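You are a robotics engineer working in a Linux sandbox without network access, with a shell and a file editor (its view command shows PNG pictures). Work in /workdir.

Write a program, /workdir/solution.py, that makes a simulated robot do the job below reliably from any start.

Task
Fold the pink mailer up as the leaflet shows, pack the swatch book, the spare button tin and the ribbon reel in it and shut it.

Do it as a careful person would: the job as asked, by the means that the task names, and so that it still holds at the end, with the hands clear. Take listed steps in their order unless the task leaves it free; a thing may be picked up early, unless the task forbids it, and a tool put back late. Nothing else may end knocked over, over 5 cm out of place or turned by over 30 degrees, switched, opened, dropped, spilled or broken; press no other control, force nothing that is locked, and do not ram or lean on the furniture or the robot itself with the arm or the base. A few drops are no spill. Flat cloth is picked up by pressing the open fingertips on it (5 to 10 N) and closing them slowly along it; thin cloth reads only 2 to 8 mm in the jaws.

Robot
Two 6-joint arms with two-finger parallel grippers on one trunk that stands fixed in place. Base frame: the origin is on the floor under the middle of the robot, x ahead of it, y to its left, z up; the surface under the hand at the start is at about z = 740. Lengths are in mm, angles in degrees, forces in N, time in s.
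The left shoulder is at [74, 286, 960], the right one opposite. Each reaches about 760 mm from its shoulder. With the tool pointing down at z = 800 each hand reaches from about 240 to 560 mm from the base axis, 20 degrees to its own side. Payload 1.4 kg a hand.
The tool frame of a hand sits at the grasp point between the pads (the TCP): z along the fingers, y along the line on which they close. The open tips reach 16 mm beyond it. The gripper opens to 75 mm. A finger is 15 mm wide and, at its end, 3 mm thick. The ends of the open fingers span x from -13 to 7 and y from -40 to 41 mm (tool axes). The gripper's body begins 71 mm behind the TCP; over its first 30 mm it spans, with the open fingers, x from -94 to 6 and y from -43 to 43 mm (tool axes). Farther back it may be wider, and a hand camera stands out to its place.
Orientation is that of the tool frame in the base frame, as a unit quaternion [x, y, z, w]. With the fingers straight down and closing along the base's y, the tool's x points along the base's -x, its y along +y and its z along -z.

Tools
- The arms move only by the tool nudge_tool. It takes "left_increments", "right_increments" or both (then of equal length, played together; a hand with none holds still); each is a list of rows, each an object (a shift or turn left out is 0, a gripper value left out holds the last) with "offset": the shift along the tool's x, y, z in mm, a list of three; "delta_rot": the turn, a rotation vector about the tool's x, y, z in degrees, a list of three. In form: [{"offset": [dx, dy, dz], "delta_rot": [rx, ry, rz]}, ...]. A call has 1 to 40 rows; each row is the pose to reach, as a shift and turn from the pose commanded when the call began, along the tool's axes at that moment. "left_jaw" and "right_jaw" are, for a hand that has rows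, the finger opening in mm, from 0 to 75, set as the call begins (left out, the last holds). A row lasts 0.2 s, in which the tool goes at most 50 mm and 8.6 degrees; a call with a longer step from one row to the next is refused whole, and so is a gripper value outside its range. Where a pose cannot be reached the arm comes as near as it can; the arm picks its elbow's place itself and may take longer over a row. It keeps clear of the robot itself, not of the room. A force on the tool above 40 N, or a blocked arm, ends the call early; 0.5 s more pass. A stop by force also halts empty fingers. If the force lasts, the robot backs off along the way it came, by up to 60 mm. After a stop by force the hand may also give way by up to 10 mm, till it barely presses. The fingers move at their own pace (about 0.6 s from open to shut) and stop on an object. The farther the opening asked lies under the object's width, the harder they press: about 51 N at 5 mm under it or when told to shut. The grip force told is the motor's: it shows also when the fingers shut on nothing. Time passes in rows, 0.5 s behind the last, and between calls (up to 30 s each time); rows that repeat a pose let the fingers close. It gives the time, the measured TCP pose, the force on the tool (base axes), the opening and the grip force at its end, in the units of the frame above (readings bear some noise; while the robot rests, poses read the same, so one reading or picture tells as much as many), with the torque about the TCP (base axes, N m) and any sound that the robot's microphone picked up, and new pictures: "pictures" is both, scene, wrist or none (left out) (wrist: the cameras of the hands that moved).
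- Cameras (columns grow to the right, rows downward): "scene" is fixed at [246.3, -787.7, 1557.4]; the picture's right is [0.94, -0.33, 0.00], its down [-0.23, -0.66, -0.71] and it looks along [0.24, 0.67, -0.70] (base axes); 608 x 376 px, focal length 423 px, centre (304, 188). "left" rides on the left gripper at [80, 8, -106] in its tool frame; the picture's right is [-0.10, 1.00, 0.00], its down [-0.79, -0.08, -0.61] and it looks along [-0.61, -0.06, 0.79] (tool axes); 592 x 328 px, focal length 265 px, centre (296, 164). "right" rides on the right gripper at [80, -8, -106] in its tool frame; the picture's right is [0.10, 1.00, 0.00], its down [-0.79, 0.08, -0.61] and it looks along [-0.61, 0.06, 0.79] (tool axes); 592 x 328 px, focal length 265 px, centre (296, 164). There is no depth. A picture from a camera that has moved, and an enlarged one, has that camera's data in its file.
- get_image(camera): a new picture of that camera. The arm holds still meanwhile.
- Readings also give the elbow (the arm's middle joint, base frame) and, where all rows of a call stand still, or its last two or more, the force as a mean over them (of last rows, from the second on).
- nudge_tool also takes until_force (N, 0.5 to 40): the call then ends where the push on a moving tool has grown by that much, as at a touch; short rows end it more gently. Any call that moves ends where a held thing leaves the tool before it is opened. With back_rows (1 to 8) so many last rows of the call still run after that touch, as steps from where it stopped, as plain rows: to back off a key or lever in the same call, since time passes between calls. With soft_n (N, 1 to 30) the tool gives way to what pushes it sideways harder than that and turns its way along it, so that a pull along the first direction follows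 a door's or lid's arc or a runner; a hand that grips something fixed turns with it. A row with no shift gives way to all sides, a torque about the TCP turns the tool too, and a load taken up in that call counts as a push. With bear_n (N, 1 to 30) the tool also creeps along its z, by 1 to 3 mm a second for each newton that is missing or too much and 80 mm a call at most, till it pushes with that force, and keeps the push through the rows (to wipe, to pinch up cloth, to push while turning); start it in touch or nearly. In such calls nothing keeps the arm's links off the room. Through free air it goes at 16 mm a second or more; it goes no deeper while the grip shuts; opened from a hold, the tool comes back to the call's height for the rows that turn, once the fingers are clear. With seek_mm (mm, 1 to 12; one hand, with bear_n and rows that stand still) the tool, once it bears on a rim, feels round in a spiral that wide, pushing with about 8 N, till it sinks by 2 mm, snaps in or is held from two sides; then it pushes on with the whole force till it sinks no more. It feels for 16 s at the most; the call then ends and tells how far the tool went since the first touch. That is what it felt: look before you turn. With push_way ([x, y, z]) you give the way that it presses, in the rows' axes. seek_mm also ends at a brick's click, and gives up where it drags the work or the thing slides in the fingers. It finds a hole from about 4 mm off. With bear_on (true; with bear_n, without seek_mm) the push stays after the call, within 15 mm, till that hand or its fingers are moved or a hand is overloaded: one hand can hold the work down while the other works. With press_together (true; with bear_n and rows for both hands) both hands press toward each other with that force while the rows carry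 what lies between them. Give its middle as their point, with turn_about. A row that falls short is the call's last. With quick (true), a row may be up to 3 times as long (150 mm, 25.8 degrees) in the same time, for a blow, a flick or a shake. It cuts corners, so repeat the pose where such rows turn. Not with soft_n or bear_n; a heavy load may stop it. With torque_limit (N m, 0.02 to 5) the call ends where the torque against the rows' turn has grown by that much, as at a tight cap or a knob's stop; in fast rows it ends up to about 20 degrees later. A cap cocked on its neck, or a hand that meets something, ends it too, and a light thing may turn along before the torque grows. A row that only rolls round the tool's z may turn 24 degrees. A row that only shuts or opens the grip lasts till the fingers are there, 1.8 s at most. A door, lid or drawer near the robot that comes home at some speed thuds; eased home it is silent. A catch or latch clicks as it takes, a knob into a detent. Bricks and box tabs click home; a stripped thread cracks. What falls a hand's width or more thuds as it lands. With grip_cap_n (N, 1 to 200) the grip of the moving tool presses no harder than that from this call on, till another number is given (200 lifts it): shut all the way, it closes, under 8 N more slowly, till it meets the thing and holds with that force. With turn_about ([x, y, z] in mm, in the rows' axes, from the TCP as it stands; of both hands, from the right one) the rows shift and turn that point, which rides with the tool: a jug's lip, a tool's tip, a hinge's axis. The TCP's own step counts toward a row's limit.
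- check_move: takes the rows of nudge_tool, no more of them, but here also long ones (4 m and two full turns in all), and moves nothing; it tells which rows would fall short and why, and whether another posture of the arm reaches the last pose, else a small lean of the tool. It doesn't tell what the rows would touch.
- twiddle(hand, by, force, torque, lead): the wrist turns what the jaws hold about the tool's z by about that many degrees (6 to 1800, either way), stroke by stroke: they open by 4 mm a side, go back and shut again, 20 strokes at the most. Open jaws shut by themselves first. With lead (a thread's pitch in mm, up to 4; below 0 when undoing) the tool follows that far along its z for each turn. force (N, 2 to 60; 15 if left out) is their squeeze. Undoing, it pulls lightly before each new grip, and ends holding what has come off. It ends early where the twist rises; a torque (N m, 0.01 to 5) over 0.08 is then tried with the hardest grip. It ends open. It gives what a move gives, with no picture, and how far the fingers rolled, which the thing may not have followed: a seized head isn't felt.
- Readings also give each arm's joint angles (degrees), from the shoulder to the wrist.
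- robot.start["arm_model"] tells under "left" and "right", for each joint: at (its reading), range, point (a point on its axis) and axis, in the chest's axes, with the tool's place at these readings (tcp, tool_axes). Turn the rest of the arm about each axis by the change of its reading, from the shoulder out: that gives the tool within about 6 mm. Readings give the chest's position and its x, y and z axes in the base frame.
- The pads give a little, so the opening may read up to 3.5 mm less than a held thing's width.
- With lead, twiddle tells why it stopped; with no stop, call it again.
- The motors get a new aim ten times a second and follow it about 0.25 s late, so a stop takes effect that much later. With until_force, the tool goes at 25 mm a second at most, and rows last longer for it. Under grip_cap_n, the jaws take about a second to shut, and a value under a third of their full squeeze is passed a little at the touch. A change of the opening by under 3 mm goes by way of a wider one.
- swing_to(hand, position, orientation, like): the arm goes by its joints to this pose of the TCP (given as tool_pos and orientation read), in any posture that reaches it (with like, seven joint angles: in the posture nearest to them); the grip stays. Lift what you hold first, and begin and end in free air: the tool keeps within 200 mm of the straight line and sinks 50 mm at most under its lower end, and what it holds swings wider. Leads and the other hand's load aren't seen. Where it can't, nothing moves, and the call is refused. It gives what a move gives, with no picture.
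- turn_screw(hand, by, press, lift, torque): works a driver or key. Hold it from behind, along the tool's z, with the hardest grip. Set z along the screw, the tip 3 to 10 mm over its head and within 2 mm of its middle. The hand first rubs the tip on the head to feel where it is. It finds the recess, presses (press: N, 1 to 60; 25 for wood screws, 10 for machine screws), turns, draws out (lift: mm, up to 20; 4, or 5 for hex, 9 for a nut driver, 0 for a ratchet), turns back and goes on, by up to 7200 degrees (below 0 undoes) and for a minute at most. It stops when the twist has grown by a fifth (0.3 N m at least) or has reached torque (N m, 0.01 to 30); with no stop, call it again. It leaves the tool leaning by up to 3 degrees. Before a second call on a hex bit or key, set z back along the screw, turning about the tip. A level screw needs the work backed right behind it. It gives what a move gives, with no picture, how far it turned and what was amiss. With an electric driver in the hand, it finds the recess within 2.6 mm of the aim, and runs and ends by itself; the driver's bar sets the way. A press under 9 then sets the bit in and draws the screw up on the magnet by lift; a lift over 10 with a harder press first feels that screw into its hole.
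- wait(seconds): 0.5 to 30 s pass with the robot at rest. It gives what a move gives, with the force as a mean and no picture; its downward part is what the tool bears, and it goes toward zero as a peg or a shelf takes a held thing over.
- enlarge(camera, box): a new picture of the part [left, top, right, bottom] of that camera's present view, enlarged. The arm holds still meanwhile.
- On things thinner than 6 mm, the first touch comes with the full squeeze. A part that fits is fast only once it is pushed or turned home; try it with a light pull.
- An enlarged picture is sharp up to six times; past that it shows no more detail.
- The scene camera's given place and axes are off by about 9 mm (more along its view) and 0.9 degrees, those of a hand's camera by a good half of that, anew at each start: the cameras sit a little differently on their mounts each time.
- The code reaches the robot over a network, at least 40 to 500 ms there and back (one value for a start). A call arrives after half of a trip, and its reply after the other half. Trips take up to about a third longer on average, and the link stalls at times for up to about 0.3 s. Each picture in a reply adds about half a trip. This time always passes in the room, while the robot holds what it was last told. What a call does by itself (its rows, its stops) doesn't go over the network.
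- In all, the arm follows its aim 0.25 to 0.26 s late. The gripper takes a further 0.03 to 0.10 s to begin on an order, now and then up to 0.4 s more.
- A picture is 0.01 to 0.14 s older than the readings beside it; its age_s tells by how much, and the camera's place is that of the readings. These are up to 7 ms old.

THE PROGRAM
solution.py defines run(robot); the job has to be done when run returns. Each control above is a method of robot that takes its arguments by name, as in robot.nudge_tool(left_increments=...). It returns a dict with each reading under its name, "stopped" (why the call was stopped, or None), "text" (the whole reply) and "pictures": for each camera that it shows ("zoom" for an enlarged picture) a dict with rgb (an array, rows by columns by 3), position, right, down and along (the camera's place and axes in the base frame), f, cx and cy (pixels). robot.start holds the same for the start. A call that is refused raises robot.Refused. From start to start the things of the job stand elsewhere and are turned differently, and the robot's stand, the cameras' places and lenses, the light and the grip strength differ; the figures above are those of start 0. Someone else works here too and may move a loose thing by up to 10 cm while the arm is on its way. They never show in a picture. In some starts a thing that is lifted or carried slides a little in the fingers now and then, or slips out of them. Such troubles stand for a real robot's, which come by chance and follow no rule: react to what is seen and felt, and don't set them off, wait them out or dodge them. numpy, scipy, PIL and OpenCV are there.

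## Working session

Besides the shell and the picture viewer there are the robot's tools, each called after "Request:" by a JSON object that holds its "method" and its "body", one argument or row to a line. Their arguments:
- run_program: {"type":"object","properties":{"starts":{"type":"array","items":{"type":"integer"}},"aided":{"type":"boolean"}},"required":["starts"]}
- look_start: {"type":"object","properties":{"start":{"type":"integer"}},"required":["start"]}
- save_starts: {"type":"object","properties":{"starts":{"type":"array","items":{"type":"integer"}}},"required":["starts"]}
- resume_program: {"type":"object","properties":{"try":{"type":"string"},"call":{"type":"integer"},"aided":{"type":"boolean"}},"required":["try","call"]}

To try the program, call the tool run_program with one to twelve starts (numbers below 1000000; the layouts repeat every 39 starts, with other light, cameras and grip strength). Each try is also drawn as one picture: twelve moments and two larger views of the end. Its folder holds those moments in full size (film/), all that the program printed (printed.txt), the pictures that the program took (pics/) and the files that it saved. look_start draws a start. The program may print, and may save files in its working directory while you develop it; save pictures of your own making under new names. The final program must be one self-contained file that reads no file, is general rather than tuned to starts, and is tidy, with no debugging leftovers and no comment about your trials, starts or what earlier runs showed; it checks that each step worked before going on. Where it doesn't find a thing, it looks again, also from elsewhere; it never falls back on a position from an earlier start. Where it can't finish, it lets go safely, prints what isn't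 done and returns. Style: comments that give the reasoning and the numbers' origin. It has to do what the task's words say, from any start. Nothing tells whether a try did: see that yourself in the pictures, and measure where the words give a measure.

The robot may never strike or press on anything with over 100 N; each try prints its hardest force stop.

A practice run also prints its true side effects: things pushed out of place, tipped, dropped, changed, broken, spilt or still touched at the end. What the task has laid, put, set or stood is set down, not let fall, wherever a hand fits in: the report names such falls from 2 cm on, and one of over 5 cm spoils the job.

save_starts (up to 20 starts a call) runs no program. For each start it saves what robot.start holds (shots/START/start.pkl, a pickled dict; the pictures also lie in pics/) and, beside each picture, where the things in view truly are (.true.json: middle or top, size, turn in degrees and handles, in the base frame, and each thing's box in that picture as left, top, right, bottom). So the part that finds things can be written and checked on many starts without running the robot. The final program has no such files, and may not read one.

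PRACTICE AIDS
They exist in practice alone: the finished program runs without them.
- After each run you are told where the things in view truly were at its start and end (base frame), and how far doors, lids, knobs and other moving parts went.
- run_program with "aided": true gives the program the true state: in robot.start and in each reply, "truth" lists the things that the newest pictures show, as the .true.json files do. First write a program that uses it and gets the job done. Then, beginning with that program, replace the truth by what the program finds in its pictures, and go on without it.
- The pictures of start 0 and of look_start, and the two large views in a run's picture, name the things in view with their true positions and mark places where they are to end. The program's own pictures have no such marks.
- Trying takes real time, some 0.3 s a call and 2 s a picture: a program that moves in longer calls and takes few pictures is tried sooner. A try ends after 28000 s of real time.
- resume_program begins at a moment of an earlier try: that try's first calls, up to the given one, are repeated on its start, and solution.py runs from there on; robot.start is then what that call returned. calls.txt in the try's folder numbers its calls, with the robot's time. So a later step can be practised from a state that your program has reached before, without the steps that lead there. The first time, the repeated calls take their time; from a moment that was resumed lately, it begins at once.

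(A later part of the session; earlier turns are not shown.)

Request:
{"method": "run_program", "body": {
  "starts": [2,3,7,9,11,16,18,22,25,26,32,36],
  "aided": true
}}

```text
start 2: the program ran to its end; ended at 545 s after 270 calls; force stops 0; side effects: mailer front is still touched; picture: runs/068_start2/film.png
truly, at the start (base frame, mm): pink mailer middle [360.0, 117.0, 741.0], turned -78.0 degrees; swatch book middle [403.0, 454.0, 748.0], turned -42.0 degrees; pink mailer inside top [364.0, 118.0, 743.0], turned -78.0 degrees; spare button tin middle [284.0, -92.0, 748.0], turned -62.0 degrees; ribbon reel middle [473.0, -288.0, 748.0], turned 83.0 degrees; pink mailer left outer wall middle [333.0, 244.0, 741.0], turned to -0.0 degrees (shut 90.0, open 0.0); pink mailer left wall top middle [325.0, 283.0, 741.0], turned to 0.0 degrees (shut 90.0, open 0.0); pink mailer left front ear middle [247.0, 211.0, 741.0], turned to -0.0 degrees (shut 90.0, open 0.0); pink mailer left back ear middle [426.0, 248.0, 741.0], turned to 0.0 degrees (shut 90.0, open 0.0); pink mailer left inner wall middle [317.0, 321.0, 741.0], turned to 0.0 degrees (shut 90.0, open 0.0); pink mailer front wall middle [269.0, 98.0, 741.0], turned to -0.0 degrees (shut 90.0, open 0.0); pink mailer back wall middle [451.0, 136.0, 741.0], turned to -0.0 degrees (shut 90.0, open 0.0); pink mailer right front ear middle [294.0, -15.0, 741.0], turned to -0.0 degrees (shut 90.0, open 0.0); pink mailer left lid wing middle [518.0, 261.0, 741.0], turned to 0.0 degrees (shut 90.0, open 0.0); pink mailer right wall top middle [394.0, -49.0, 741.0], turned to 0.0 degrees (shut 90.0, open 0.0); pink mailer right inner wall middle [402.0, -88.0, 741.0], turned to 0.0 degrees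 (shut 90.0, open 0.0)
truly, at the end (base frame, mm): pink mailer middle [390.0, 2.0, 742.0], turned -90.0 degrees; swatch book middle [312.0, 519.0, 748.0], turned -45.0 degrees; pink mailer inside top [394.0, 2.0, 743.0], turned -90.0 degrees; spare button tin middle [244.0, -444.0, 748.0], turned -92.0 degrees; ribbon reel middle [325.0, -441.0, 748.0], turned 83.0 degrees; pink mailer front wall middle [333.0, 2.0, 778.0], turned to 89.7 degrees (shut 90.0, open 0.0); pink mailer left front ear middle [326.0, 116.0, 777.0], turned to -12.3 degrees (shut 90.0, open 0.0); pink mailer left outer wall middle [388.0, 132.0, 742.0], turned to 0.2 degrees (shut 90.0, open 0.0); pink mailer left wall top middle [388.0, 172.0, 742.0], turned to -0.0 degrees (shut 90.0, open 0.0); pink mailer back wall middle [464.0, 3.0, 774.0], turned to 61.0 degrees (shut 90.0, open 0.0); pink mailer left back ear middle [465.0, 118.0, 771.0], turned to -7.5 degrees (shut 90.0, open 0.0); pink mailer right front ear middle [333.0, -113.0, 777.0], turned to -2.1 degrees (shut 90.0, open 0.0); pink mailer left inner wall middle [388.0, 211.0, 742.0], turned to -0.0 degrees (shut 90.0, open 0.0); pink mailer right back ear middle [442.0, -88.0, 785.0], turned to 87.4 degrees (shut 90.0, open 0.0); pink mailer left lid wing middle [507.0, 112.0, 853.0], turned to 0.0 degrees (shut 90.0, open 0.0); pink mailer lid middle [509.0, 3.0, 853.0], turned to -0.7 degrees (shut 90.0, open 0.0)
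truly, parts that move: pink mailer left outer wall turns from 90 (shut) to 0 (open) degrees: -0 at the start, -0 to 0.3 on the way, 0.2 at the end; pink mailer left wall top turns from 90 (shut) to 0 (open) degrees: 0 at the start, 0 to 0 on the way, -0 at the end; pink mailer left front ear turns from 90 (shut) to 0 (open) degrees: -0 at the start, -31.4 to -0 on the way, -12.3 at the end; pink mailer left back ear turns from 90 (shut) to 0 (open) degrees: 0 at the start, -27.9 to 0 on the way, -7.5 at the end; pink mailer left inner wall turns from 90 (shut) to 0 (open) degrees: 0 at the start, 0 to 0 on the way, -0 at the end; pink mailer front wall turns from 90 (shut) to 0 (open) degrees: -0 at the start, -0 to 148.3 on the way, 89.7 at the end; pink mailer back wall turns from 90 (shut) to 0 (open) degrees: -0 at the start, -0.1 to 147.2 on the way, 61 at the end; pink mailer right front ear turns from 90 (shut) to 0 (open) degrees: -0 at the start, -31.4 to -0 on the way, -2.1 at the end
TROUBLE the mailer's front ear R does not stay folded
reached C

start 3: the program ran to its end; ended at 635 s after 289 calls; force stops 0; side effects: mailer front is still touched; picture: runs/068_start3/film.png
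truly, at the start (base frame, mm): pink mailer middle [366.0, -72.0, 741.0], turned -28.0 degrees; swatch book middle [286.0, 309.0, 748.0], turned 80.0 degrees; pink mailer inside top [367.0, -69.0, 743.0], turned -28.0 degrees; spare button tin middle [520.0, -279.0, 748.0], turned 148.0 degrees; ribbon reel middle [334.0, -289.0, 748.0], turned -130.0 degrees; pink mailer left back ear middle [308.0, 63.0, 741.0], turned to 0.0 degrees (shut 90.0, open 0.0); pink mailer front wall middle [322.0, -154.0, 741.0], turned to 0.0 degrees (shut 90.0, open 0.0); pink mailer left outer wall middle [251.0, -11.0, 741.0], turned to -0.0 degrees (shut 90.0, open 0.0); pink mailer left wall top middle [216.0, 8.0, 741.0], turned to -0.0 degrees (shut 90.0, open 0.0); pink mailer left inner wall middle [182.0, 27.0, 741.0], turned to -0.0 degrees (shut 90.0, open 0.0); pink mailer right front ear middle [424.0, -207.0, 741.0], turned to -0.0 degrees (shut 90.0, open 0.0); pink mailer left lid wing middle [357.0, 141.0, 741.0], turned to 0.0 degrees (shut 90.0, open 0.0); pink mailer back wall middle [410.0, 10.0, 741.0], turned to -0.0 degrees (shut 90.0, open 0.0); pink mailer left front ear middle [221.0, -98.0, 741.0], turned to -0.0 degrees (shut 90.0, open 0.0); pink mailer right outer wall middle [480.0, -134.0, 741.0], turned to -0.0 degrees (shut 90.0, open 0.0); pink mailer lid middle [453.0, 90.0, 741.0], turned to -0.0 degrees (shut 90.0, open 0.0)
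truly, at the end (base frame, mm): pink mailer middle [381.0, 3.0, 742.0], turned -89.0 degrees; pink mailer inside top [385.0, 3.0, 743.0], turned -89.0 degrees; ribbon reel middle [318.0, -442.0, 748.0], turned -129.0 degrees; pink mailer front wall middle [324.0, 2.0, 778.0], turned to 89.9 degrees (shut 90.0, open 0.0); pink mailer left front ear middle [316.0, 116.0, 777.0], turned to -14.5 degrees (shut 90.0, open 0.0); pink mailer left outer wall middle [379.0, 133.0, 742.0], turned to 0.0 degrees (shut 90.0, open 0.0); pink mailer left wall top middle [378.0, 172.0, 742.0], turned to -0.0 degrees (shut 90.0, open 0.0); pink mailer back wall middle [455.0, 4.0, 774.0], turned to 61.1 degrees (shut 90.0, open 0.0); pink mailer left back ear middle [456.0, 119.0, 770.0], turned to -8.8 degrees (shut 90.0, open 0.0); pink mailer right front ear middle [325.0, -113.0, 777.0], turned to -2.2 degrees (shut 90.0, open 0.0); pink mailer left inner wall middle [377.0, 212.0, 742.0], turned to -0.0 degrees (shut 90.0, open 0.0); pink mailer right back ear middle [434.0, -88.0, 784.0], turned to 86.8 degrees (shut 90.0, open 0.0); pink mailer left lid wing middle [498.0, 114.0, 853.0], turned to 0.0 degrees (shut 90.0, open 0.0); pink mailer lid middle [500.0, 5.0, 853.0], turned to -0.9 degrees (shut 90.0, open 0.0); pink mailer right outer wall middle [383.0, -127.0, 742.0], turned to 0.5 degrees (shut 90.0, open 0.0); pink mailer right wall top middle [383.0, -167.0, 742.0], turned to -0.0 degrees (shut 90.0, open 0.0)
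truly, parts that move: pink mailer left back ear turns from 90 (shut) to 0 (open) degrees: 0 at the start, -28.5 to 0 on the way, -8.8 at the end; pink mailer front wall turns from 90 (shut) to 0 (open) degrees: 0 at the start, -0.1 to 148.8 on the way, 89.9 at the end; pink mailer left outer wall turns from 90 (shut) to 0 (open) degrees: -0 at the start, -0 to 0.2 on the way, 0 at the end; pink mailer left wall top turns from 90 (shut) to 0 (open) degrees: -0 at the start, -0 to -0 on the way, -0 at the end; pink mailer left inner wall turns from 90 (shut) to 0 (open) degrees: -0 at the start, -0 to -0 on the way, -0 at the end; pink mailer right front ear turns from 90 (shut) to 0 (open) degrees: -0 at the start, -33.1 to -0 on the way, -2.2 at the end; pink mailer left lid wing turns from 90 (shut) to 0 (open) degrees: 0 at the start, 0 to 0 on the way, 0 at the end; pink mailer back wall turns from 90 (shut) to 0 (open) degrees: -0 at the start, -0.1 to 147.5 on the way, 61.1 at the end
TROUBLE the mailer's front ear R does not stay folded
reached C

start 7: the program ran to its end; ended at 612 s after 264 calls; force stops 0; side effects: mailer front is still touched; picture: runs/068_start7/film.png
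truly, at the start (base frame, mm): pink mailer middle [518.0, 87.0, 741.0], turned 9.0 degrees; swatch book middle [339.0, 550.0, 748.0], turned -156.0 degrees; pink mailer inside top [517.0, 91.0, 743.0], turned 9.0 degrees; spare button tin middle [488.0, -276.0, 748.0], turned -45.0 degrees; ribbon reel middle [400.0, -218.0, 748.0], turned -94.0 degrees; pink mailer left lid wing middle [383.0, 253.0, 741.0], turned to 0.0 degrees (shut 90.0, open 0.0); pink mailer left back ear middle [390.0, 160.0, 741.0], turned to 0.0 degrees (shut 90.0, open 0.0); pink mailer left wall top middle [350.0, 62.0, 741.0], turned to 0.0 degrees (shut 90.0, open 0.0); pink mailer left outer wall middle [389.0, 68.0, 741.0], turned to -0.0 degrees (shut 90.0, open 0.0); pink mailer left inner wall middle [311.0, 56.0, 741.0], turned to 0.0 degrees (shut 90.0, open 0.0); pink mailer lid middle [490.0, 269.0, 741.0], turned to -0.0 degrees (shut 90.0, open 0.0); pink mailer back wall middle [504.0, 179.0, 741.0], turned to -0.0 degrees (shut 90.0, open 0.0); pink mailer tuck flap middle [477.0, 356.0, 741.0], turned to -0.0 degrees (shut 90.0, open 0.0); pink mailer left front ear middle [418.0, -21.0, 741.0], turned to -0.0 degrees (shut 90.0, open 0.0); pink mailer right lid wing middle [598.0, 285.0, 741.0], turned to 0.0 degrees (shut 90.0, open 0.0); pink mailer right back ear middle [618.0, 195.0, 741.0], turned to 0.0 degrees (shut 90.0, open 0.0)
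truly, at the end (base frame, mm): pink mailer middle [381.0, 0.0, 742.0], turned -89.0 degrees; swatch book middle [339.0, 550.0, 748.0], turned -156.0 degrees; pink mailer inside top [385.0, 0.0, 743.0], turned -89.0 degrees; spare button tin middle [319.0, -392.0, 748.0], turned -45.0 degrees; ribbon reel middle [403.0, -391.0, 748.0], turned -94.0 degrees; pink mailer left front ear middle [316.0, 114.0, 777.0], turned to -16.4 degrees (shut 90.0, open 0.0); pink mailer front wall middle [325.0, 0.0, 778.0], turned to 90.0 degrees (shut 90.0, open 0.0); pink mailer left outer wall middle [380.0, 130.0, 742.0], turned to 0.2 degrees (shut 90.0, open 0.0); pink mailer left wall top middle [379.0, 170.0, 742.0], turned to -0.0 degrees (shut 90.0, open 0.0); pink mailer back wall middle [456.0, 1.0, 773.0], turned to 60.4 degrees (shut 90.0, open 0.0); pink mailer left back ear middle [457.0, 116.0, 770.0], turned to -8.8 degrees (shut 90.0, open 0.0); pink mailer left inner wall middle [379.0, 209.0, 742.0], turned to -0.0 degrees (shut 90.0, open 0.0); pink mailer right front ear middle [324.0, -116.0, 777.0], turned to -4.0 degrees (shut 90.0, open 0.0); pink mailer right back ear middle [434.0, -92.0, 784.0], turned to 82.7 degrees (shut 90.0, open 0.0); pink mailer left lid wing middle [500.0, 111.0, 852.0], turned to 0.0 degrees (shut 90.0, open 0.0); pink mailer lid middle [501.0, 2.0, 853.0], turned to -0.8 degrees (shut 90.0, open 0.0)
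truly, parts that move: pink mailer left lid wing turns from 90 (shut) to 0 (open) degrees: 0 at the start, 0 to 0 on the way, 0 at the end; pink mailer left back ear turns from 90 (shut) to 0 (open) degrees: 0 at the start, -27.9 to 0 on the way, -8.8 at the end; pink mailer left wall top turns from 90 (shut) to 0 (open) degrees: 0 at the start, 0 to 0 on the way, -0 at the end; pink mailer left outer wall turns from 90 (shut) to 0 (open) degrees: -0 at the start, -0 to 0.5 on the way, 0.2 at the end; pink mailer left inner wall turns from 90 (shut) to 0 (open) degrees: 0 at the start, 0 to 0 on the way, -0 at the end; pink mailer lid turns from 90 (shut) to 0 (open) degrees: -0 at the start, -1.8 to 9.1 on the way, -0.8 at the end; pink mailer back wall turns from 90 (shut) to 0 (open) degrees: -0 at the start, -0 to 146.8 on the way, 60.4 at the end; pink mailer tuck flap turns from 90 (shut) to 0 (open) degrees: -0 at the start, -0.3 to 3.7 on the way, -0.2 at the end
TROUBLE the mailer's front ear R does not stay folded
reached C

start 9: the program ran to its end; ended at 628 s after 284 calls; force stops 0; side effects: mailer front is still touched; picture: runs/068_start9/film.png
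truly, at the start (base frame, mm): pink mailer middle [285.0, 12.0, 741.0], turned -100.0 degrees; swatch book middle [472.0, 306.0, 748.0], turned 27.0 degrees; pink mailer inside top [289.0, 11.0, 743.0], turned -100.0 degrees; spare button tin middle [467.0, -245.0, 748.0], turned 173.0 degrees; ribbon reel middle [328.0, -317.0, 748.0], turned 107.0 degrees; pink mailer left outer wall middle [308.0, 140.0, 741.0], turned to -0.0 degrees (shut 90.0, open 0.0); pink mailer right back ear middle [355.0, -118.0, 741.0], turned to 0.0 degrees (shut 90.0, open 0.0); pink mailer left wall top middle [315.0, 179.0, 741.0], turned to 0.0 degrees (shut 90.0, open 0.0); pink mailer left back ear middle [396.0, 109.0, 741.0], turned to 0.0 degrees (shut 90.0, open 0.0); pink mailer right lid wing middle [447.0, -128.0, 741.0], turned to 0.0 degrees (shut 90.0, open 0.0); pink mailer right wall top middle [256.0, -156.0, 741.0], turned to 0.0 degrees (shut 90.0, open 0.0); pink mailer left front ear middle [215.0, 141.0, 741.0], turned to -0.0 degrees (shut 90.0, open 0.0); pink mailer right outer wall middle [263.0, -116.0, 741.0], turned to -0.0 degrees (shut 90.0, open 0.0); pink mailer left inner wall middle [322.0, 217.0, 741.0], turned to 0.0 degrees (shut 90.0, open 0.0); pink mailer right inner wall middle [249.0, -194.0, 741.0], turned to 0.0 degrees (shut 90.0, open 0.0); pink mailer back wall middle [377.0, -5.0, 741.0], turned to -0.0 degrees (shut 90.0, open 0.0)
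truly, at the end (base frame, mm): pink mailer middle [392.0, 7.0, 742.0], turned -89.0 degrees; swatch book middle [309.0, 526.0, 748.0], turned -45.0 degrees; pink mailer inside top [396.0, 7.0, 743.0], turned -89.0 degrees; ribbon reel middle [329.0, -436.0, 748.0], turned 107.0 degrees; pink mailer front wall middle [335.0, 6.0, 778.0], turned to 90.2 degrees (shut 90.0, open 0.0); pink mailer left front ear middle [326.0, 120.0, 777.0], turned to -14.6 degrees (shut 90.0, open 0.0); pink mailer left outer wall middle [389.0, 137.0, 742.0], turned to 0.2 degrees (shut 90.0, open 0.0); pink mailer left wall top middle [388.0, 177.0, 742.0], turned to -0.0 degrees (shut 90.0, open 0.0); pink mailer back wall middle [467.0, 9.0, 773.0], turned to 59.9 degrees (shut 90.0, open 0.0); pink mailer left back ear middle [466.0, 124.0, 770.0], turned to -7.8 degrees (shut 90.0, open 0.0); pink mailer right front ear middle [337.0, -109.0, 777.0], turned to -2.3 degrees (shut 90.0, open 0.0); pink mailer left inner wall middle [387.0, 216.0, 742.0], turned to -0.0 degrees (shut 90.0, open 0.0); pink mailer right back ear middle [446.0, -83.0, 785.0], turned to 86.8 degrees (shut 90.0, open 0.0); pink mailer left lid wing middle [510.0, 119.0, 851.0], turned to -0.0 degrees (shut 90.0, open 0.0); pink mailer lid middle [513.0, 10.0, 852.0], turned to -0.8 degrees (shut 90.0, open 0.0); pink mailer right outer wall middle [395.0, -123.0, 742.0], turned to 0.2 degrees (shut 90.0, open 0.0)
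truly, parts that move: pink mailer left outer wall turns from 90 (shut) to 0 (open) degrees: -0 at the start, -0.3 to 0.3 on the way, 0.2 at the end; pink mailer right back ear turns from 90 (shut) to 0 (open) degrees: 0 at the start, -27.9 to 172 on the way, 86.8 at the end; pink mailer left wall top turns from 90 (shut) to 0 (open) degrees: 0 at the start, 0 to 0 on the way, -0 at the end; pink mailer left back ear turns from 90 (shut) to 0 (open) degrees: 0 at the start, -27.9 to 0.1 on the way, -7.8 at the end; pink mailer right lid wing turns from 90 (shut) to 0 (open) degrees: 0 at the start, 0 to 0 on the way, 0 at the end; pink mailer right wall top turns from 90 (shut) to 0 (open) degrees: 0 at the start, -0.1 to 0 on the way, -0.1 at the end; pink mailer left front ear turns from 90 (shut) to 0 (open) degrees: -0 at the start, -33.6 to -0 on the way, -14.6 at the end; pink mailer right outer wall turns from 90 (shut) to 0 (open) degrees: -0 at the start, -0 to 0.4 on the way, 0.2 at the end
TROUBLE the mailer's front ear R does not stay folded
reached C

start 11: the program ran to its end; ended at 629 s after 277 calls; force stops 0; side effects: mailer front is still touched; picture: runs/068_start11/film.png
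truly, at the start (base frame, mm): pink mailer middle [421.0, 38.0, 741.0], turned -71.0 degrees; swatch book middle [475.0, 311.0, 748.0], turned -41.0 degrees; pink mailer inside top [425.0, 39.0, 743.0], turned -71.0 degrees; spare button tin middle [312.0, -234.0, 748.0], turned -13.0 degrees; ribbon reel middle [398.0, -268.0, 748.0], turned -17.0 degrees; pink mailer right front ear middle [371.0, -101.0, 741.0], turned to -0.0 degrees (shut 90.0, open 0.0); pink mailer front wall middle [333.0, 8.0, 741.0], turned to -0.0 degrees (shut 90.0, open 0.0); pink mailer left front ear middle [298.0, 118.0, 741.0], turned to -0.0 degrees (shut 90.0, open 0.0); pink mailer right outer wall middle [463.0, -86.0, 741.0], turned to -0.0 degrees (shut 90.0, open 0.0); pink mailer right wall top middle [475.0, -123.0, 741.0], turned to 0.0 degrees (shut 90.0, open 0.0); pink mailer left outer wall middle [380.0, 161.0, 741.0], turned to -0.0 degrees (shut 90.0, open 0.0); pink mailer left wall top middle [367.0, 199.0, 741.0], turned to 0.0 degrees (shut 90.0, open 0.0); pink mailer left inner wall middle [355.0, 236.0, 741.0], turned to 0.0 degrees (shut 90.0, open 0.0); pink mailer right inner wall middle [488.0, -161.0, 741.0], turned to 0.0 degrees (shut 90.0, open 0.0); pink mailer left back ear middle [472.0, 176.0, 741.0], turned to 0.0 degrees (shut 90.0, open 0.0); pink mailer right back ear middle [545.0, -43.0, 741.0], turned to 0.0 degrees (shut 90.0, open 0.0)
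truly, at the end (base frame, mm): pink mailer middle [382.0, -2.0, 742.0], turned -90.0 degrees; swatch book middle [308.0, 518.0, 748.0], turned -46.0 degrees; pink mailer inside top [386.0, -2.0, 743.0], turned -90.0 degrees; spare button tin middle [317.0, -360.0, 748.0], turned -12.0 degrees; ribbon reel middle [313.0, -444.0, 748.0], turned -16.0 degrees; pink mailer left front ear middle [316.0, 111.0, 777.0], turned to -19.1 degrees (shut 90.0, open 0.0); pink mailer front wall middle [325.0, -3.0, 778.0], turned to 89.5 degrees (shut 90.0, open 0.0); pink mailer left outer wall middle [381.0, 128.0, 742.0], turned to 0.2 degrees (shut 90.0, open 0.0); pink mailer left wall top middle [380.0, 167.0, 742.0], turned to -0.3 degrees (shut 90.0, open 0.0); pink mailer back wall middle [455.0, -2.0, 774.0], turned to 62.9 degrees (shut 90.0, open 0.0); pink mailer left back ear middle [456.0, 113.0, 771.0], turned to -8.4 degrees (shut 90.0, open 0.0); pink mailer left inner wall middle [380.0, 207.0, 742.0], turned to 0.2 degrees (shut 90.0, open 0.0); pink mailer right front ear middle [324.0, -118.0, 777.0], turned to -5.0 degrees (shut 90.0, open 0.0); pink mailer right back ear middle [432.0, -91.0, 784.0], turned to 92.0 degrees (shut 90.0, open 0.0); pink mailer left lid wing middle [496.0, 108.0, 855.0], turned to 0.0 degrees (shut 90.0, open 0.0); pink mailer lid middle [497.0, -2.0, 855.0], turned to -0.7 degrees (shut 90.0, open 0.0)
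truly, parts that move: pink mailer right front ear turns from 90 (shut) to 0 (open) degrees: -0 at the start, -37.5 to 0.1 on the way, -5 at the end; pink mailer front wall turns from 90 (shut) to 0 (open) degrees: -0 at the start, -0 to 149.9 on the way, 89.5 at the end; pink mailer left front ear turns from 90 (shut) to 0 (open) degrees: -0 at the start, -37.5 to -0 on the way, -19.1 at the end; pink mailer right outer wall turns from 90 (shut) to 0 (open) degrees: -0 at the start, -0 to 0.3 on the way, 0.3 at the end; pink mailer right wall top turns from 90 (shut) to 0 (open) degrees: 0 at the start, 0 to 0 on the way, -0 at the end; pink mailer left outer wall turns from 90 (shut) to 0 (open) degrees: -0 at the start, -0 to 0.2 on the way, 0.2 at the end; pink mailer left wall top turns from 90 (shut) to 0 (open) degrees: 0 at the start, -0.4 to 0 on the way, -0.3 at the end; pink mailer left inner wall turns from 90 (shut) to 0 (open) degrees: 0 at the start, 0 to 0.4 on the way, 0.2 at the end
TROUBLE the mailer's front ear R does not stay folded
reached C

start 16: the program ran to its end; ended at 535 s after 255 calls; force stops 0; side effects: mailer front is still touched; picture: runs/068_start16/film.png
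truly, at the start (base frame, mm): pink mailer middle [399.0, 109.0, 741.0], turned -14.0 degrees; swatch book middle [300.0, 452.0, 748.0], turned 52.0 degrees; pink mailer inside top [400.0, 113.0, 743.0], turned -14.0 degrees; spare button tin middle [408.0, -145.0, 748.0], turned -2.0 degrees; ribbon reel middle [335.0, -71.0, 748.0], turned -163.0 degrees; pink mailer left front ear middle [264.0, 49.0, 741.0], turned to -0.0 degrees (shut 90.0, open 0.0); pink mailer front wall middle [376.0, 19.0, 741.0], turned to 0.0 degrees (shut 90.0, open 0.0); pink mailer left back ear middle [309.0, 226.0, 741.0], turned to 0.0 degrees (shut 90.0, open 0.0); pink mailer left lid wing middle [338.0, 314.0, 741.0], turned to 0.0 degrees (shut 90.0, open 0.0); pink mailer left outer wall middle [273.0, 141.0, 741.0], turned to -0.0 degrees (shut 90.0, open 0.0); pink mailer left wall top middle [234.0, 151.0, 741.0], turned to 0.0 degrees (shut 90.0, open 0.0); pink mailer back wall middle [421.0, 200.0, 741.0], turned to -0.0 degrees (shut 90.0, open 0.0); pink mailer left inner wall middle [196.0, 161.0, 741.0], turned to 0.0 degrees (shut 90.0, open 0.0); pink mailer lid middle [444.0, 288.0, 741.0], turned to -0.0 degrees (shut 90.0, open 0.0); pink mailer right front ear middle [488.0, -8.0, 741.0], turned to -0.0 degrees (shut 90.0, open 0.0); pink mailer tuck flap middle [465.0, 373.0, 741.0], turned to -0.0 degrees (shut 90.0, open 0.0)
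truly, at the end (base frame, mm): pink mailer middle [388.0, 4.0, 742.0], turned -89.0 degrees; swatch book middle [307.0, 520.0, 748.0], turned -46.0 degrees; pink mailer inside top [392.0, 4.0, 743.0], turned -89.0 degrees; spare button tin middle [328.0, -438.0, 748.0], turned -3.0 degrees; ribbon reel middle [240.0, -436.0, 748.0], turned 137.0 degrees; pink mailer front wall middle [331.0, 3.0, 778.0], turned to 89.6 degrees (shut 90.0, open 0.0); pink mailer left front ear middle [323.0, 118.0, 777.0], turned to -11.0 degrees (shut 90.0, open 0.0); pink mailer left outer wall middle [385.0, 134.0, 742.0], turned to 0.1 degrees (shut 90.0, open 0.0); pink mailer left wall top middle [384.0, 174.0, 742.0], turned to -0.0 degrees (shut 90.0, open 0.0); pink mailer back wall middle [462.0, 6.0, 774.0], turned to 61.1 degrees (shut 90.0, open 0.0); pink mailer left back ear middle [462.0, 121.0, 770.0], turned to -9.0 degrees (shut 90.0, open 0.0); pink mailer right front ear middle [333.0, -112.0, 777.0], turned to 0.1 degrees (shut 90.0, open 0.0); pink mailer left inner wall middle [383.0, 213.0, 742.0], turned to -0.0 degrees (shut 90.0, open 0.0); pink mailer right back ear middle [441.0, -85.0, 785.0], turned to 87.9 degrees (shut 90.0, open 0.0); pink mailer left lid wing middle [504.0, 116.0, 853.0], turned to 0.0 degrees (shut 90.0, open 0.0); pink mailer lid middle [507.0, 7.0, 853.0], turned to -0.9 degrees (shut 90.0, open 0.0)
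truly, parts that move: pink mailer left front ear turns from 90 (shut) to 0 (open) degrees: -0 at the start, -28.2 to -0 on the way, -11 at the end; pink mailer front wall turns from 90 (shut) to 0 (open) degrees: 0 at the start, 0 to 147.6 on the way, 89.6 at the end; pink mailer left back ear turns from 90 (shut) to 0 (open) degrees: 0 at the start, -29.3 to 0 on the way, -9 at the end; pink mailer left lid wing turns from 90 (shut) to 0 (open) degrees: 0 at the start, 0 to 0 on the way, 0 at the end; pink mailer left outer wall turns from 90 (shut) to 0 (open) degrees: -0 at the start, -0 to 0.2 on the way, 0.1 at the end; pink mailer left wall top turns from 90 (shut) to 0 (open) degrees: 0 at the start, 0 to 0 on the way, -0 at the end; pink mailer back wall turns from 90 (shut) to 0 (open) degrees: -0 at the start, -0 to 147.7 on the way, 61.1 at the end; pink mailer left inner wall turns from 90 (shut) to 0 (open) degrees: 0 at the start, 0 to 0 on the way, -0 at the end
TROUBLE the mailer's front ear R does not stay folded
reached C

start 18: the program ran to its end; ended at 515 s after 251 calls; force stops 0; side effects: mailer front is still touched; picture: runs/068_start18/film.png
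truly, at the start (base frame, mm): pink mailer middle [332.0, -60.0, 741.0], turned -53.0 degrees; swatch book middle [290.0, 272.0, 748.0], turned -103.0 degrees; pink mailer inside top [335.0, -57.0, 743.0], turned -53.0 degrees; spare button tin middle [240.0, -338.0, 748.0], turned -17.0 degrees; ribbon reel middle [409.0, -421.0, 748.0], turned 44.0 degrees; pink mailer left outer wall middle [254.0, 45.0, 741.0], turned to -0.0 degrees (shut 90.0, open 0.0); pink mailer left wall top middle [231.0, 77.0, 741.0], turned to 0.0 degrees (shut 90.0, open 0.0); pink mailer left front ear middle [190.0, -22.0, 741.0], turned to -0.0 degrees (shut 90.0, open 0.0); pink mailer left back ear middle [337.0, 88.0, 741.0], turned to 0.0 degrees (shut 90.0, open 0.0); pink mailer left inner wall middle [207.0, 108.0, 741.0], turned to 0.0 degrees (shut 90.0, open 0.0); pink mailer front wall middle [258.0, -115.0, 741.0], turned to 0.0 degrees (shut 90.0, open 0.0); pink mailer back wall middle [407.0, -4.0, 741.0], turned to -0.0 degrees (shut 90.0, open 0.0); pink mailer right front ear middle [327.0, -207.0, 741.0], turned to -0.0 degrees (shut 90.0, open 0.0); pink mailer left lid wing middle [414.0, 138.0, 741.0], turned to 0.0 degrees (shut 90.0, open 0.0); pink mailer lid middle [480.0, 51.0, 741.0], turned to -0.0 degrees (shut 90.0, open 0.0); pink mailer right outer wall middle [410.0, -164.0, 741.0], turned to -0.0 degrees (shut 90.0, open 0.0)
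truly, at the end (base frame, mm): pink mailer middle [381.0, 4.0, 742.0], turned -89.0 degrees; pink mailer inside top [385.0, 4.0, 743.0], turned -89.0 degrees; spare button tin middle [321.0, -444.0, 748.0], turned -16.0 degrees; ribbon reel middle [409.0, -421.0, 748.0], turned 44.0 degrees; pink mailer front wall middle [324.0, 3.0, 778.0], turned to 89.4 degrees (shut 90.0, open 0.0); pink mailer left front ear middle [315.0, 117.0, 776.0], turned to -17.2 degrees (shut 90.0, open 0.0); pink mailer left outer wall middle [379.0, 134.0, 742.0], turned to 0.3 degrees (shut 90.0, open 0.0); pink mailer left wall top middle [378.0, 174.0, 742.0], turned to -0.0 degrees (shut 90.0, open 0.0); pink mailer back wall middle [456.0, 5.0, 773.0], turned to 60.1 degrees (shut 90.0, open 0.0); pink mailer left back ear middle [456.0, 120.0, 770.0], turned to -8.7 degrees (shut 90.0, open 0.0); pink mailer left inner wall middle [378.0, 213.0, 742.0], turned to -0.0 degrees (shut 90.0, open 0.0); pink mailer right front ear middle [325.0, -112.0, 777.0], turned to -2.2 degrees (shut 90.0, open 0.0); pink mailer right back ear middle [435.0, -86.0, 785.0], turned to 88.3 degrees (shut 90.0, open 0.0); pink mailer left lid wing middle [500.0, 115.0, 852.0], turned to 0.0 degrees (shut 90.0, open 0.0); pink mailer lid middle [502.0, 6.0, 852.0], turned to -0.8 degrees (shut 90.0, open 0.0); pink mailer right outer wall middle [383.0, -126.0, 742.0], turned to 0.3 degrees (shut 90.0, open 0.0)
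truly, parts that move: pink mailer left outer wall turns from 90 (shut) to 0 (open) degrees: -0 at the start, -0.4 to 0.3 on the way, 0.3 at the end; pink mailer left wall top turns from 90 (shut) to 0 (open) degrees: 0 at the start, 0 to 0 on the way, -0 at the end; pink mailer left front ear turns from 90 (shut) to 0 (open) degrees: -0 at the start, -36 to -0 on the way, -17.2 at the end; pink mailer left back ear turns from 90 (shut) to 0 (open) degrees: 0 at the start, -28.7 to 0 on the way, -8.7 at the end; pink mailer left inner wall turns from 90 (shut) to 0 (open) degrees: 0 at the start, 0 to 0 on the way, -0 at the end; pink mailer front wall turns from 90 (shut) to 0 (open) degrees: 0 at the start, 0 to 149.6 on the way, 89.4 at the end; pink mailer back wall turns from 90 (shut) to 0 (open) degrees: -0 at the start, -0 to 147.6 on the way, 60.1 at the end; pink mailer right front ear turns from 90 (shut) to 0 (open) degrees: -0 at the start, -36 to -0 on the way, -2.2 at the end
TROUBLE the mailer's front ear R does not stay folded
reached C

start 22: the program ran to its end; ended at 567 s after 284 calls; force stops 0; side effects: mailer front is still touched; picture: runs/068_start22/film.png
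truly, at the start (base frame, mm): pink mailer middle [480.0, 119.0, 741.0], turned -67.0 degrees; swatch book middle [265.0, 307.0, 748.0], turned -130.0 degrees; pink mailer inside top [484.0, 120.0, 743.0], turned -67.0 degrees; spare button tin middle [409.0, -236.0, 748.0], turned -43.0 degrees; ribbon reel middle [486.0, -363.0, 748.0], turned 120.0 degrees; pink mailer left front ear middle [351.0, 189.0, 741.0], turned to -0.0 degrees (shut 90.0, open 0.0); pink mailer front wall middle [395.0, 82.0, 741.0], turned to 0.0 degrees (shut 90.0, open 0.0); pink mailer right front ear middle [441.0, -23.0, 741.0], turned to -0.0 degrees (shut 90.0, open 0.0); pink mailer left outer wall middle [429.0, 238.0, 741.0], turned to -0.0 degrees (shut 90.0, open 0.0); pink mailer left wall top middle [414.0, 275.0, 741.0], turned to 0.0 degrees (shut 90.0, open 0.0); pink mailer left inner wall middle [398.0, 311.0, 741.0], turned to 0.0 degrees (shut 90.0, open 0.0); pink mailer right wall top middle [547.0, -38.0, 741.0], turned to 0.0 degrees (shut 90.0, open 0.0); pink mailer right outer wall middle [531.0, -1.0, 741.0], turned to -0.0 degrees (shut 90.0, open 0.0); pink mailer right inner wall middle [562.0, -74.0, 741.0], turned to 0.0 degrees (shut 90.0, open 0.0); pink mailer left back ear middle [519.0, 261.0, 741.0], turned to 0.0 degrees (shut 90.0, open 0.0); pink mailer back wall middle [566.0, 155.0, 741.0], turned to -0.0 degrees (shut 90.0, open 0.0)
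truly, at the end (base frame, mm): pink mailer middle [390.0, 2.0, 742.0], turned -89.0 degrees; swatch book middle [309.0, 511.0, 748.0], turned 150.0 degrees; pink mailer inside top [394.0, 2.0, 743.0], turned -89.0 degrees; spare button tin middle [330.0, -525.0, 748.0], turned -42.0 degrees; ribbon reel middle [325.0, -440.0, 748.0], turned 121.0 degrees; pink mailer left front ear middle [326.0, 115.0, 777.0], turned to -10.8 degrees (shut 90.0, open 0.0); pink mailer front wall middle [333.0, 0.0, 778.0], turned to 89.5 degrees (shut 90.0, open 0.0); pink mailer left outer wall middle [387.0, 132.0, 742.0], turned to 0.2 degrees (shut 90.0, open 0.0); pink mailer left wall top middle [386.0, 171.0, 742.0], turned to -0.1 degrees (shut 90.0, open 0.0); pink mailer back wall middle [465.0, 3.0, 773.0], turned to 60.3 degrees (shut 90.0, open 0.0); pink mailer left back ear middle [464.0, 118.0, 771.0], turned to -6.9 degrees (shut 90.0, open 0.0); pink mailer left inner wall middle [385.0, 211.0, 742.0], turned to 0.1 degrees (shut 90.0, open 0.0); pink mailer right front ear middle [336.0, -115.0, 777.0], turned to -0.6 degrees (shut 90.0, open 0.0); pink mailer right back ear middle [444.0, -89.0, 785.0], turned to 85.0 degrees (shut 90.0, open 0.0); pink mailer left lid wing middle [508.0, 113.0, 852.0], turned to 0.0 degrees (shut 90.0, open 0.0); pink mailer lid middle [510.0, 4.0, 853.0], turned to -0.4 degrees (shut 90.0, open 0.0)
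truly, parts that move: pink mailer left front ear turns from 90 (shut) to 0 (open) degrees: -0 at the start, -28.2 to -0 on the way, -10.8 at the end; pink mailer front wall turns from 90 (shut) to 0 (open) degrees: 0 at the start, 0 to 147.6 on the way, 89.5 at the end; pink mailer right front ear turns from 90 (shut) to 0 (open) degrees: -0 at the start, -28.2 to -0 on the way, -0.6 at the end; pink mailer left outer wall turns from 90 (shut) to 0 (open) degrees: -0 at the start, -0 to 0.4 on the way, 0.2 at the end; pink mailer left wall top turns from 90 (shut) to 0 (open) degrees: 0 at the start, -0.1 to 0 on the way, -0.1 at the end; pink mailer left inner wall turns from 90 (shut) to 0 (open) degrees: 0 at the start, 0 to 0.1 on the way, 0.1 at the end; pink mailer right wall top turns from 90 (shut) to 0 (open) degrees: 0 at the start, 0 to 0 on the way, -0 at the end; pink mailer right outer wall turns from 90 (shut) to 0 (open) degrees: -0 at the start, -0.2 to 0.4 on the way, 0.3 at the end
TROUBLE the mailer's front ear R does not stay folded
reached C

start 25: the program ran to its end; ended at 606 s after 303 calls; force stops 0; side effects: mailer front is still touched; picture: runs/068_start25/film.png
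truly, at the start (base frame, mm): pink mailer middle [449.0, 128.0, 741.0], turned 166.0 degrees; swatch book middle [321.0, 336.0, 748.0], turned 129.0 degrees; pink mailer inside top [448.0, 124.0, 743.0], turned 166.0 degrees; spare button tin middle [258.0, -246.0, 748.0], turned 20.0 degrees; ribbon reel middle [243.0, -145.0, 748.0], turned -75.0 degrees; pink mailer right lid wing middle [298.0, -24.0, 741.0], turned to 0.0 degrees (shut 90.0, open 0.0); pink mailer right back ear middle [315.0, 67.0, 741.0], turned to 0.0 degrees (shut 90.0, open 0.0); pink mailer lid middle [404.0, -51.0, 741.0], turned to -0.0 degrees (shut 90.0, open 0.0); pink mailer tuck flap middle [382.0, -136.0, 741.0], turned to -0.0 degrees (shut 90.0, open 0.0); pink mailer back wall middle [426.0, 38.0, 741.0], turned to -0.0 degrees (shut 90.0, open 0.0); pink mailer right wall top middle [284.0, 170.0, 741.0], turned to 0.0 degrees (shut 90.0, open 0.0); pink mailer right outer wall middle [322.0, 160.0, 741.0], turned to -0.0 degrees (shut 90.0, open 0.0); pink mailer right inner wall middle [246.0, 179.0, 741.0], turned to 0.0 degrees (shut 90.0, open 0.0); pink mailer right front ear middle [359.0, 245.0, 741.0], turned to -0.0 degrees (shut 90.0, open 0.0); pink mailer left lid wing middle [510.0, -77.0, 741.0], turned to 0.0 degrees (shut 90.0, open 0.0); pink mailer front wall middle [471.0, 218.0, 741.0], turned to 0.0 degrees (shut 90.0, open 0.0)
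truly, at the end (base frame, mm): pink mailer middle [380.0, 4.0, 742.0], turned -89.0 degrees; pink mailer inside top [384.0, 4.0, 743.0], turned -89.0 degrees; spare button tin middle [321.0, -441.0, 748.0], turned 21.0 degrees; pink mailer left front ear middle [314.0, 117.0, 777.0], turned to -13.3 degrees (shut 90.0, open 0.0); pink mailer front wall middle [323.0, 2.0, 778.0], turned to 89.5 degrees (shut 90.0, open 0.0); pink mailer left outer wall middle [377.0, 134.0, 742.0], turned to 0.1 degrees (shut 90.0, open 0.0); pink mailer left wall top middle [376.0, 173.0, 742.0], turned to -0.0 degrees (shut 90.0, open 0.0); pink mailer back wall middle [454.0, 5.0, 774.0], turned to 61.3 degrees (shut 90.0, open 0.0); pink mailer left back ear middle [454.0, 120.0, 771.0], turned to -8.5 degrees (shut 90.0, open 0.0); pink mailer left inner wall middle [375.0, 213.0, 742.0], turned to -0.0 degrees (shut 90.0, open 0.0); pink mailer right front ear middle [325.0, -113.0, 777.0], turned to -1.6 degrees (shut 90.0, open 0.0); pink mailer right back ear middle [433.0, -90.0, 784.0], turned to 78.8 degrees (shut 90.0, open 0.0); pink mailer left lid wing middle [495.0, 115.0, 853.0], turned to 0.0 degrees (shut 90.0, open 0.0); pink mailer lid middle [498.0, 6.0, 853.0], turned to -0.8 degrees (shut 90.0, open 0.0); pink mailer right outer wall middle [383.0, -126.0, 742.0], turned to 0.2 degrees (shut 90.0, open 0.0); pink mailer right wall top middle [384.0, -166.0, 742.0], turned to -0.1 degrees (shut 90.0, open 0.0)
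truly, parts that move: pink mailer right lid wing turns from 90 (shut) to 0 (open) degrees: 0 at the start, 0 to 0.1 on the way, 0 at the end; pink mailer right back ear turns from 90 (shut) to 0 (open) degrees: 0 at the start, -29 to 172 on the way, 78.8 at the end; pink mailer lid turns from 90 (shut) to 0 (open) degrees: -0 at the start, -1.3 to 9 on the way, -0.8 at the end; pink mailer tuck flap turns from 90 (shut) to 0 (open) degrees: -0 at the start, -0 to 3.6 on the way, 0.8 at the end; pink mailer back wall turns from 90 (shut) to 0 (open) degrees: -0 at the start, -0 to 147.7 on the way, 61.3 at the end; pink mailer right wall top turns from 90 (shut) to 0 (open) degrees: 0 at the start, -0.1 to 0 on the way, -0.1 at the end; pink mailer right outer wall turns from 90 (shut) to 0 (open) degrees: -0 at the start, -0.1 to 0.3 on the way, 0.2 at the end; pink mailer right inner wall turns from 90 (shut) to 0 (open) degrees: 0 at the start, 0 to 0.1 on the way, 0 at the end
TROUBLE the mailer's front ear R does not stay folded
reached C

start 26: the program ran to its end; ended at 577 s after 274 calls; force stops 0; side effects: mailer front is still touched; picture: runs/068_start26/film.png
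truly, at the start (base frame, mm): pink mailer middle [421.0, 25.0, 741.0], turned -100.0 degrees; swatch book middle [326.0, 299.0, 748.0], turned -29.0 degrees; pink mailer inside top [425.0, 24.0, 743.0], turned -100.0 degrees; spare button tin middle [329.0, -436.0, 748.0], turned 43.0 degrees; ribbon reel middle [519.0, -372.0, 748.0], turned -119.0 degrees; pink mailer right inner wall middle [384.0, -181.0, 741.0], turned to 0.0 degrees (shut 90.0, open 0.0); pink mailer front wall middle [329.0, 41.0, 741.0], turned to 0.0 degrees (shut 90.0, open 0.0); pink mailer right wall top middle [391.0, -142.0, 741.0], turned to 0.0 degrees (shut 90.0, open 0.0); pink mailer right outer wall middle [398.0, -103.0, 741.0], turned to -0.0 degrees (shut 90.0, open 0.0); pink mailer right front ear middle [310.0, -72.0, 741.0], turned to -0.0 degrees (shut 90.0, open 0.0); pink mailer left front ear middle [351.0, 154.0, 741.0], turned to -0.0 degrees (shut 90.0, open 0.0); pink mailer right back ear middle [490.0, -105.0, 741.0], turned to 0.0 degrees (shut 90.0, open 0.0); pink mailer left outer wall middle [443.0, 153.0, 741.0], turned to -0.0 degrees (shut 90.0, open 0.0); pink mailer right lid wing middle [582.0, -115.0, 741.0], turned to 0.0 degrees (shut 90.0, open 0.0); pink mailer left wall top middle [450.0, 192.0, 741.0], turned to 0.0 degrees (shut 90.0, open 0.0); pink mailer back wall middle [512.0, 8.0, 741.0], turned to -0.0 degrees (shut 90.0, open 0.0)
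truly, at the end (base frame, mm): pink mailer middle [384.0, 4.0, 742.0], turned -89.0 degrees; swatch book middle [312.0, 468.0, 748.0], turned -16.0 degrees; pink mailer inside top [388.0, 4.0, 743.0], turned -89.0 degrees; spare button tin middle [329.0, -436.0, 748.0], turned 43.0 degrees; ribbon reel middle [299.0, -516.0, 748.0], turned -119.0 degrees; pink mailer front wall middle [327.0, 3.0, 778.0], turned to 89.4 degrees (shut 90.0, open 0.0); pink mailer left front ear middle [318.0, 117.0, 777.0], turned to -15.6 degrees (shut 90.0, open 0.0); pink mailer left outer wall middle [382.0, 134.0, 742.0], turned to 0.1 degrees (shut 90.0, open 0.0); pink mailer left wall top middle [381.0, 174.0, 742.0], turned to -0.1 degrees (shut 90.0, open 0.0); pink mailer back wall middle [458.0, 5.0, 774.0], turned to 61.9 degrees (shut 90.0, open 0.0); pink mailer left back ear middle [458.0, 120.0, 771.0], turned to -8.8 degrees (shut 90.0, open 0.0); pink mailer left inner wall middle [380.0, 213.0, 742.0], turned to 0.1 degrees (shut 90.0, open 0.0); pink mailer right front ear middle [328.0, -112.0, 777.0], turned to -2.9 degrees (shut 90.0, open 0.0); pink mailer right back ear middle [436.0, -86.0, 784.0], turned to 88.7 degrees (shut 90.0, open 0.0); pink mailer left lid wing middle [499.0, 115.0, 854.0], turned to 0.1 degrees (shut 90.0, open 0.0); pink mailer lid middle [501.0, 6.0, 854.0], turned to -0.8 degrees (shut 90.0, open 0.0)
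truly, parts that move: pink mailer right inner wall turns from 90 (shut) to 0 (open) degrees: 0 at the start, 0 to 0 on the way, 0 at the end; pink mailer front wall turns from 90 (shut) to 0 (open) degrees: 0 at the start, -0.1 to 149.1 on the way, 89.4 at the end; pink mailer right wall top turns from 90 (shut) to 0 (open) degrees: 0 at the start, -0.1 to 0 on the way, -0.1 at the end; pink mailer right outer wall turns from 90 (shut) to 0 (open) degrees: -0 at the start, -0 to 0.2 on the way, 0.2 at the end; pink mailer right front ear turns from 90 (shut) to 0 (open) degrees: -0 at the start, -34.3 to -0 on the way, -2.9 at the end; pink mailer left front ear turns from 90 (shut) to 0 (open) degrees: -0 at the start, -34.3 to -0 on the way, -15.6 at the end; pink mailer right back ear turns from 90 (shut) to 0 (open) degrees: 0 at the start, -29 to 172 on the way, 88.7 at the end; pink mailer left outer wall turns from 90 (shut) to 0 (open) degrees: -0 at the start, -0 to 0.1 on the way, 0.1 at the end
TROUBLE the mailer's front ear R does not stay folded
reached C

start 32: the program ran to its end; ended at 241 s after 109 calls; force stops 0; side effects: none; picture: runs/068_start32/film.png
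truly, at the start (base frame, mm): pink mailer middle [468.0, 211.0, 741.0], turned -12.0 degrees; swatch book middle [341.0, 574.0, 748.0], turned 33.0 degrees; pink mailer inside top [469.0, 215.0, 743.0], turned -12.0 degrees; spare button tin middle [546.0, -160.0, 748.0], turned 21.0 degrees; ribbon reel middle [323.0, -21.0, 748.0], turned 93.0 degrees; pink mailer left wall top middle [302.0, 247.0, 741.0], turned to 0.0 degrees (shut 90.0, open 0.0); pink mailer left inner wall middle [264.0, 255.0, 741.0], turned to 0.0 degrees (shut 90.0, open 0.0); pink mailer left outer wall middle [341.0, 238.0, 741.0], turned to -0.0 degrees (shut 90.0, open 0.0); pink mailer left front ear middle [337.0, 146.0, 741.0], turned to -0.0 degrees (shut 90.0, open 0.0); pink mailer left back ear middle [375.0, 325.0, 741.0], turned to 0.0 degrees (shut 90.0, open 0.0); pink mailer front wall middle [449.0, 120.0, 741.0], turned to 0.0 degrees (shut 90.0, open 0.0); pink mailer left lid wing middle [400.0, 414.0, 741.0], turned to 0.0 degrees (shut 90.0, open 0.0); pink mailer back wall middle [488.0, 302.0, 741.0], turned to -0.0 degrees (shut 90.0, open 0.0); pink mailer lid middle [507.0, 391.0, 741.0], turned to -0.0 degrees (shut 90.0, open 0.0); pink mailer right front ear middle [562.0, 97.0, 741.0], turned to -0.0 degrees (shut 90.0, open 0.0); pink mailer right back ear middle [600.0, 276.0, 741.0], turned to 0.0 degrees (shut 90.0, open 0.0)
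truly, at the end (base frame, mm): pink mailer middle [468.0, 211.0, 741.0], turned -12.0 degrees; swatch book middle [341.0, 574.0, 748.0], turned 33.0 degrees; pink mailer inside top [469.0, 215.0, 743.0], turned -12.0 degrees; spare button tin middle [315.0, -391.0, 748.0], turned 22.0 degrees; pink mailer left back ear middle [375.0, 325.0, 741.0], turned to 0.0 degrees (shut 90.0, open 0.0); pink mailer left wall top middle [302.0, 247.0, 741.0], turned to 0.0 degrees (shut 90.0, open 0.0); pink mailer left outer wall middle [341.0, 238.0, 741.0], turned to -0.0 degrees (shut 90.0, open 0.0); pink mailer left inner wall middle [264.0, 255.0, 741.0], turned to 0.0 degrees (shut 90.0, open 0.0); pink mailer left lid wing middle [400.0, 414.0, 741.0], turned to 0.0 degrees (shut 90.0, open 0.0); pink mailer left front ear middle [337.0, 146.0, 741.0], turned to -0.0 degrees (shut 90.0, open 0.0); pink mailer back wall middle [488.0, 302.0, 741.0], turned to -0.0 degrees (shut 90.0, open 0.0); pink mailer lid middle [507.0, 391.0, 741.0], turned to -0.0 degrees (shut 90.0, open 0.0); pink mailer front wall middle [449.0, 120.0, 741.0], turned to 0.0 degrees (shut 90.0, open 0.0); pink mailer tuck flap middle [526.0, 477.0, 741.0], turned to -0.0 degrees (shut 90.0, open 0.0); pink mailer right back ear middle [600.0, 276.0, 741.0], turned to 0.0 degrees (shut 90.0, open 0.0); pink mailer right outer wall middle [596.0, 184.0, 741.0], turned to -0.0 degrees (shut 90.0, open 0.0)
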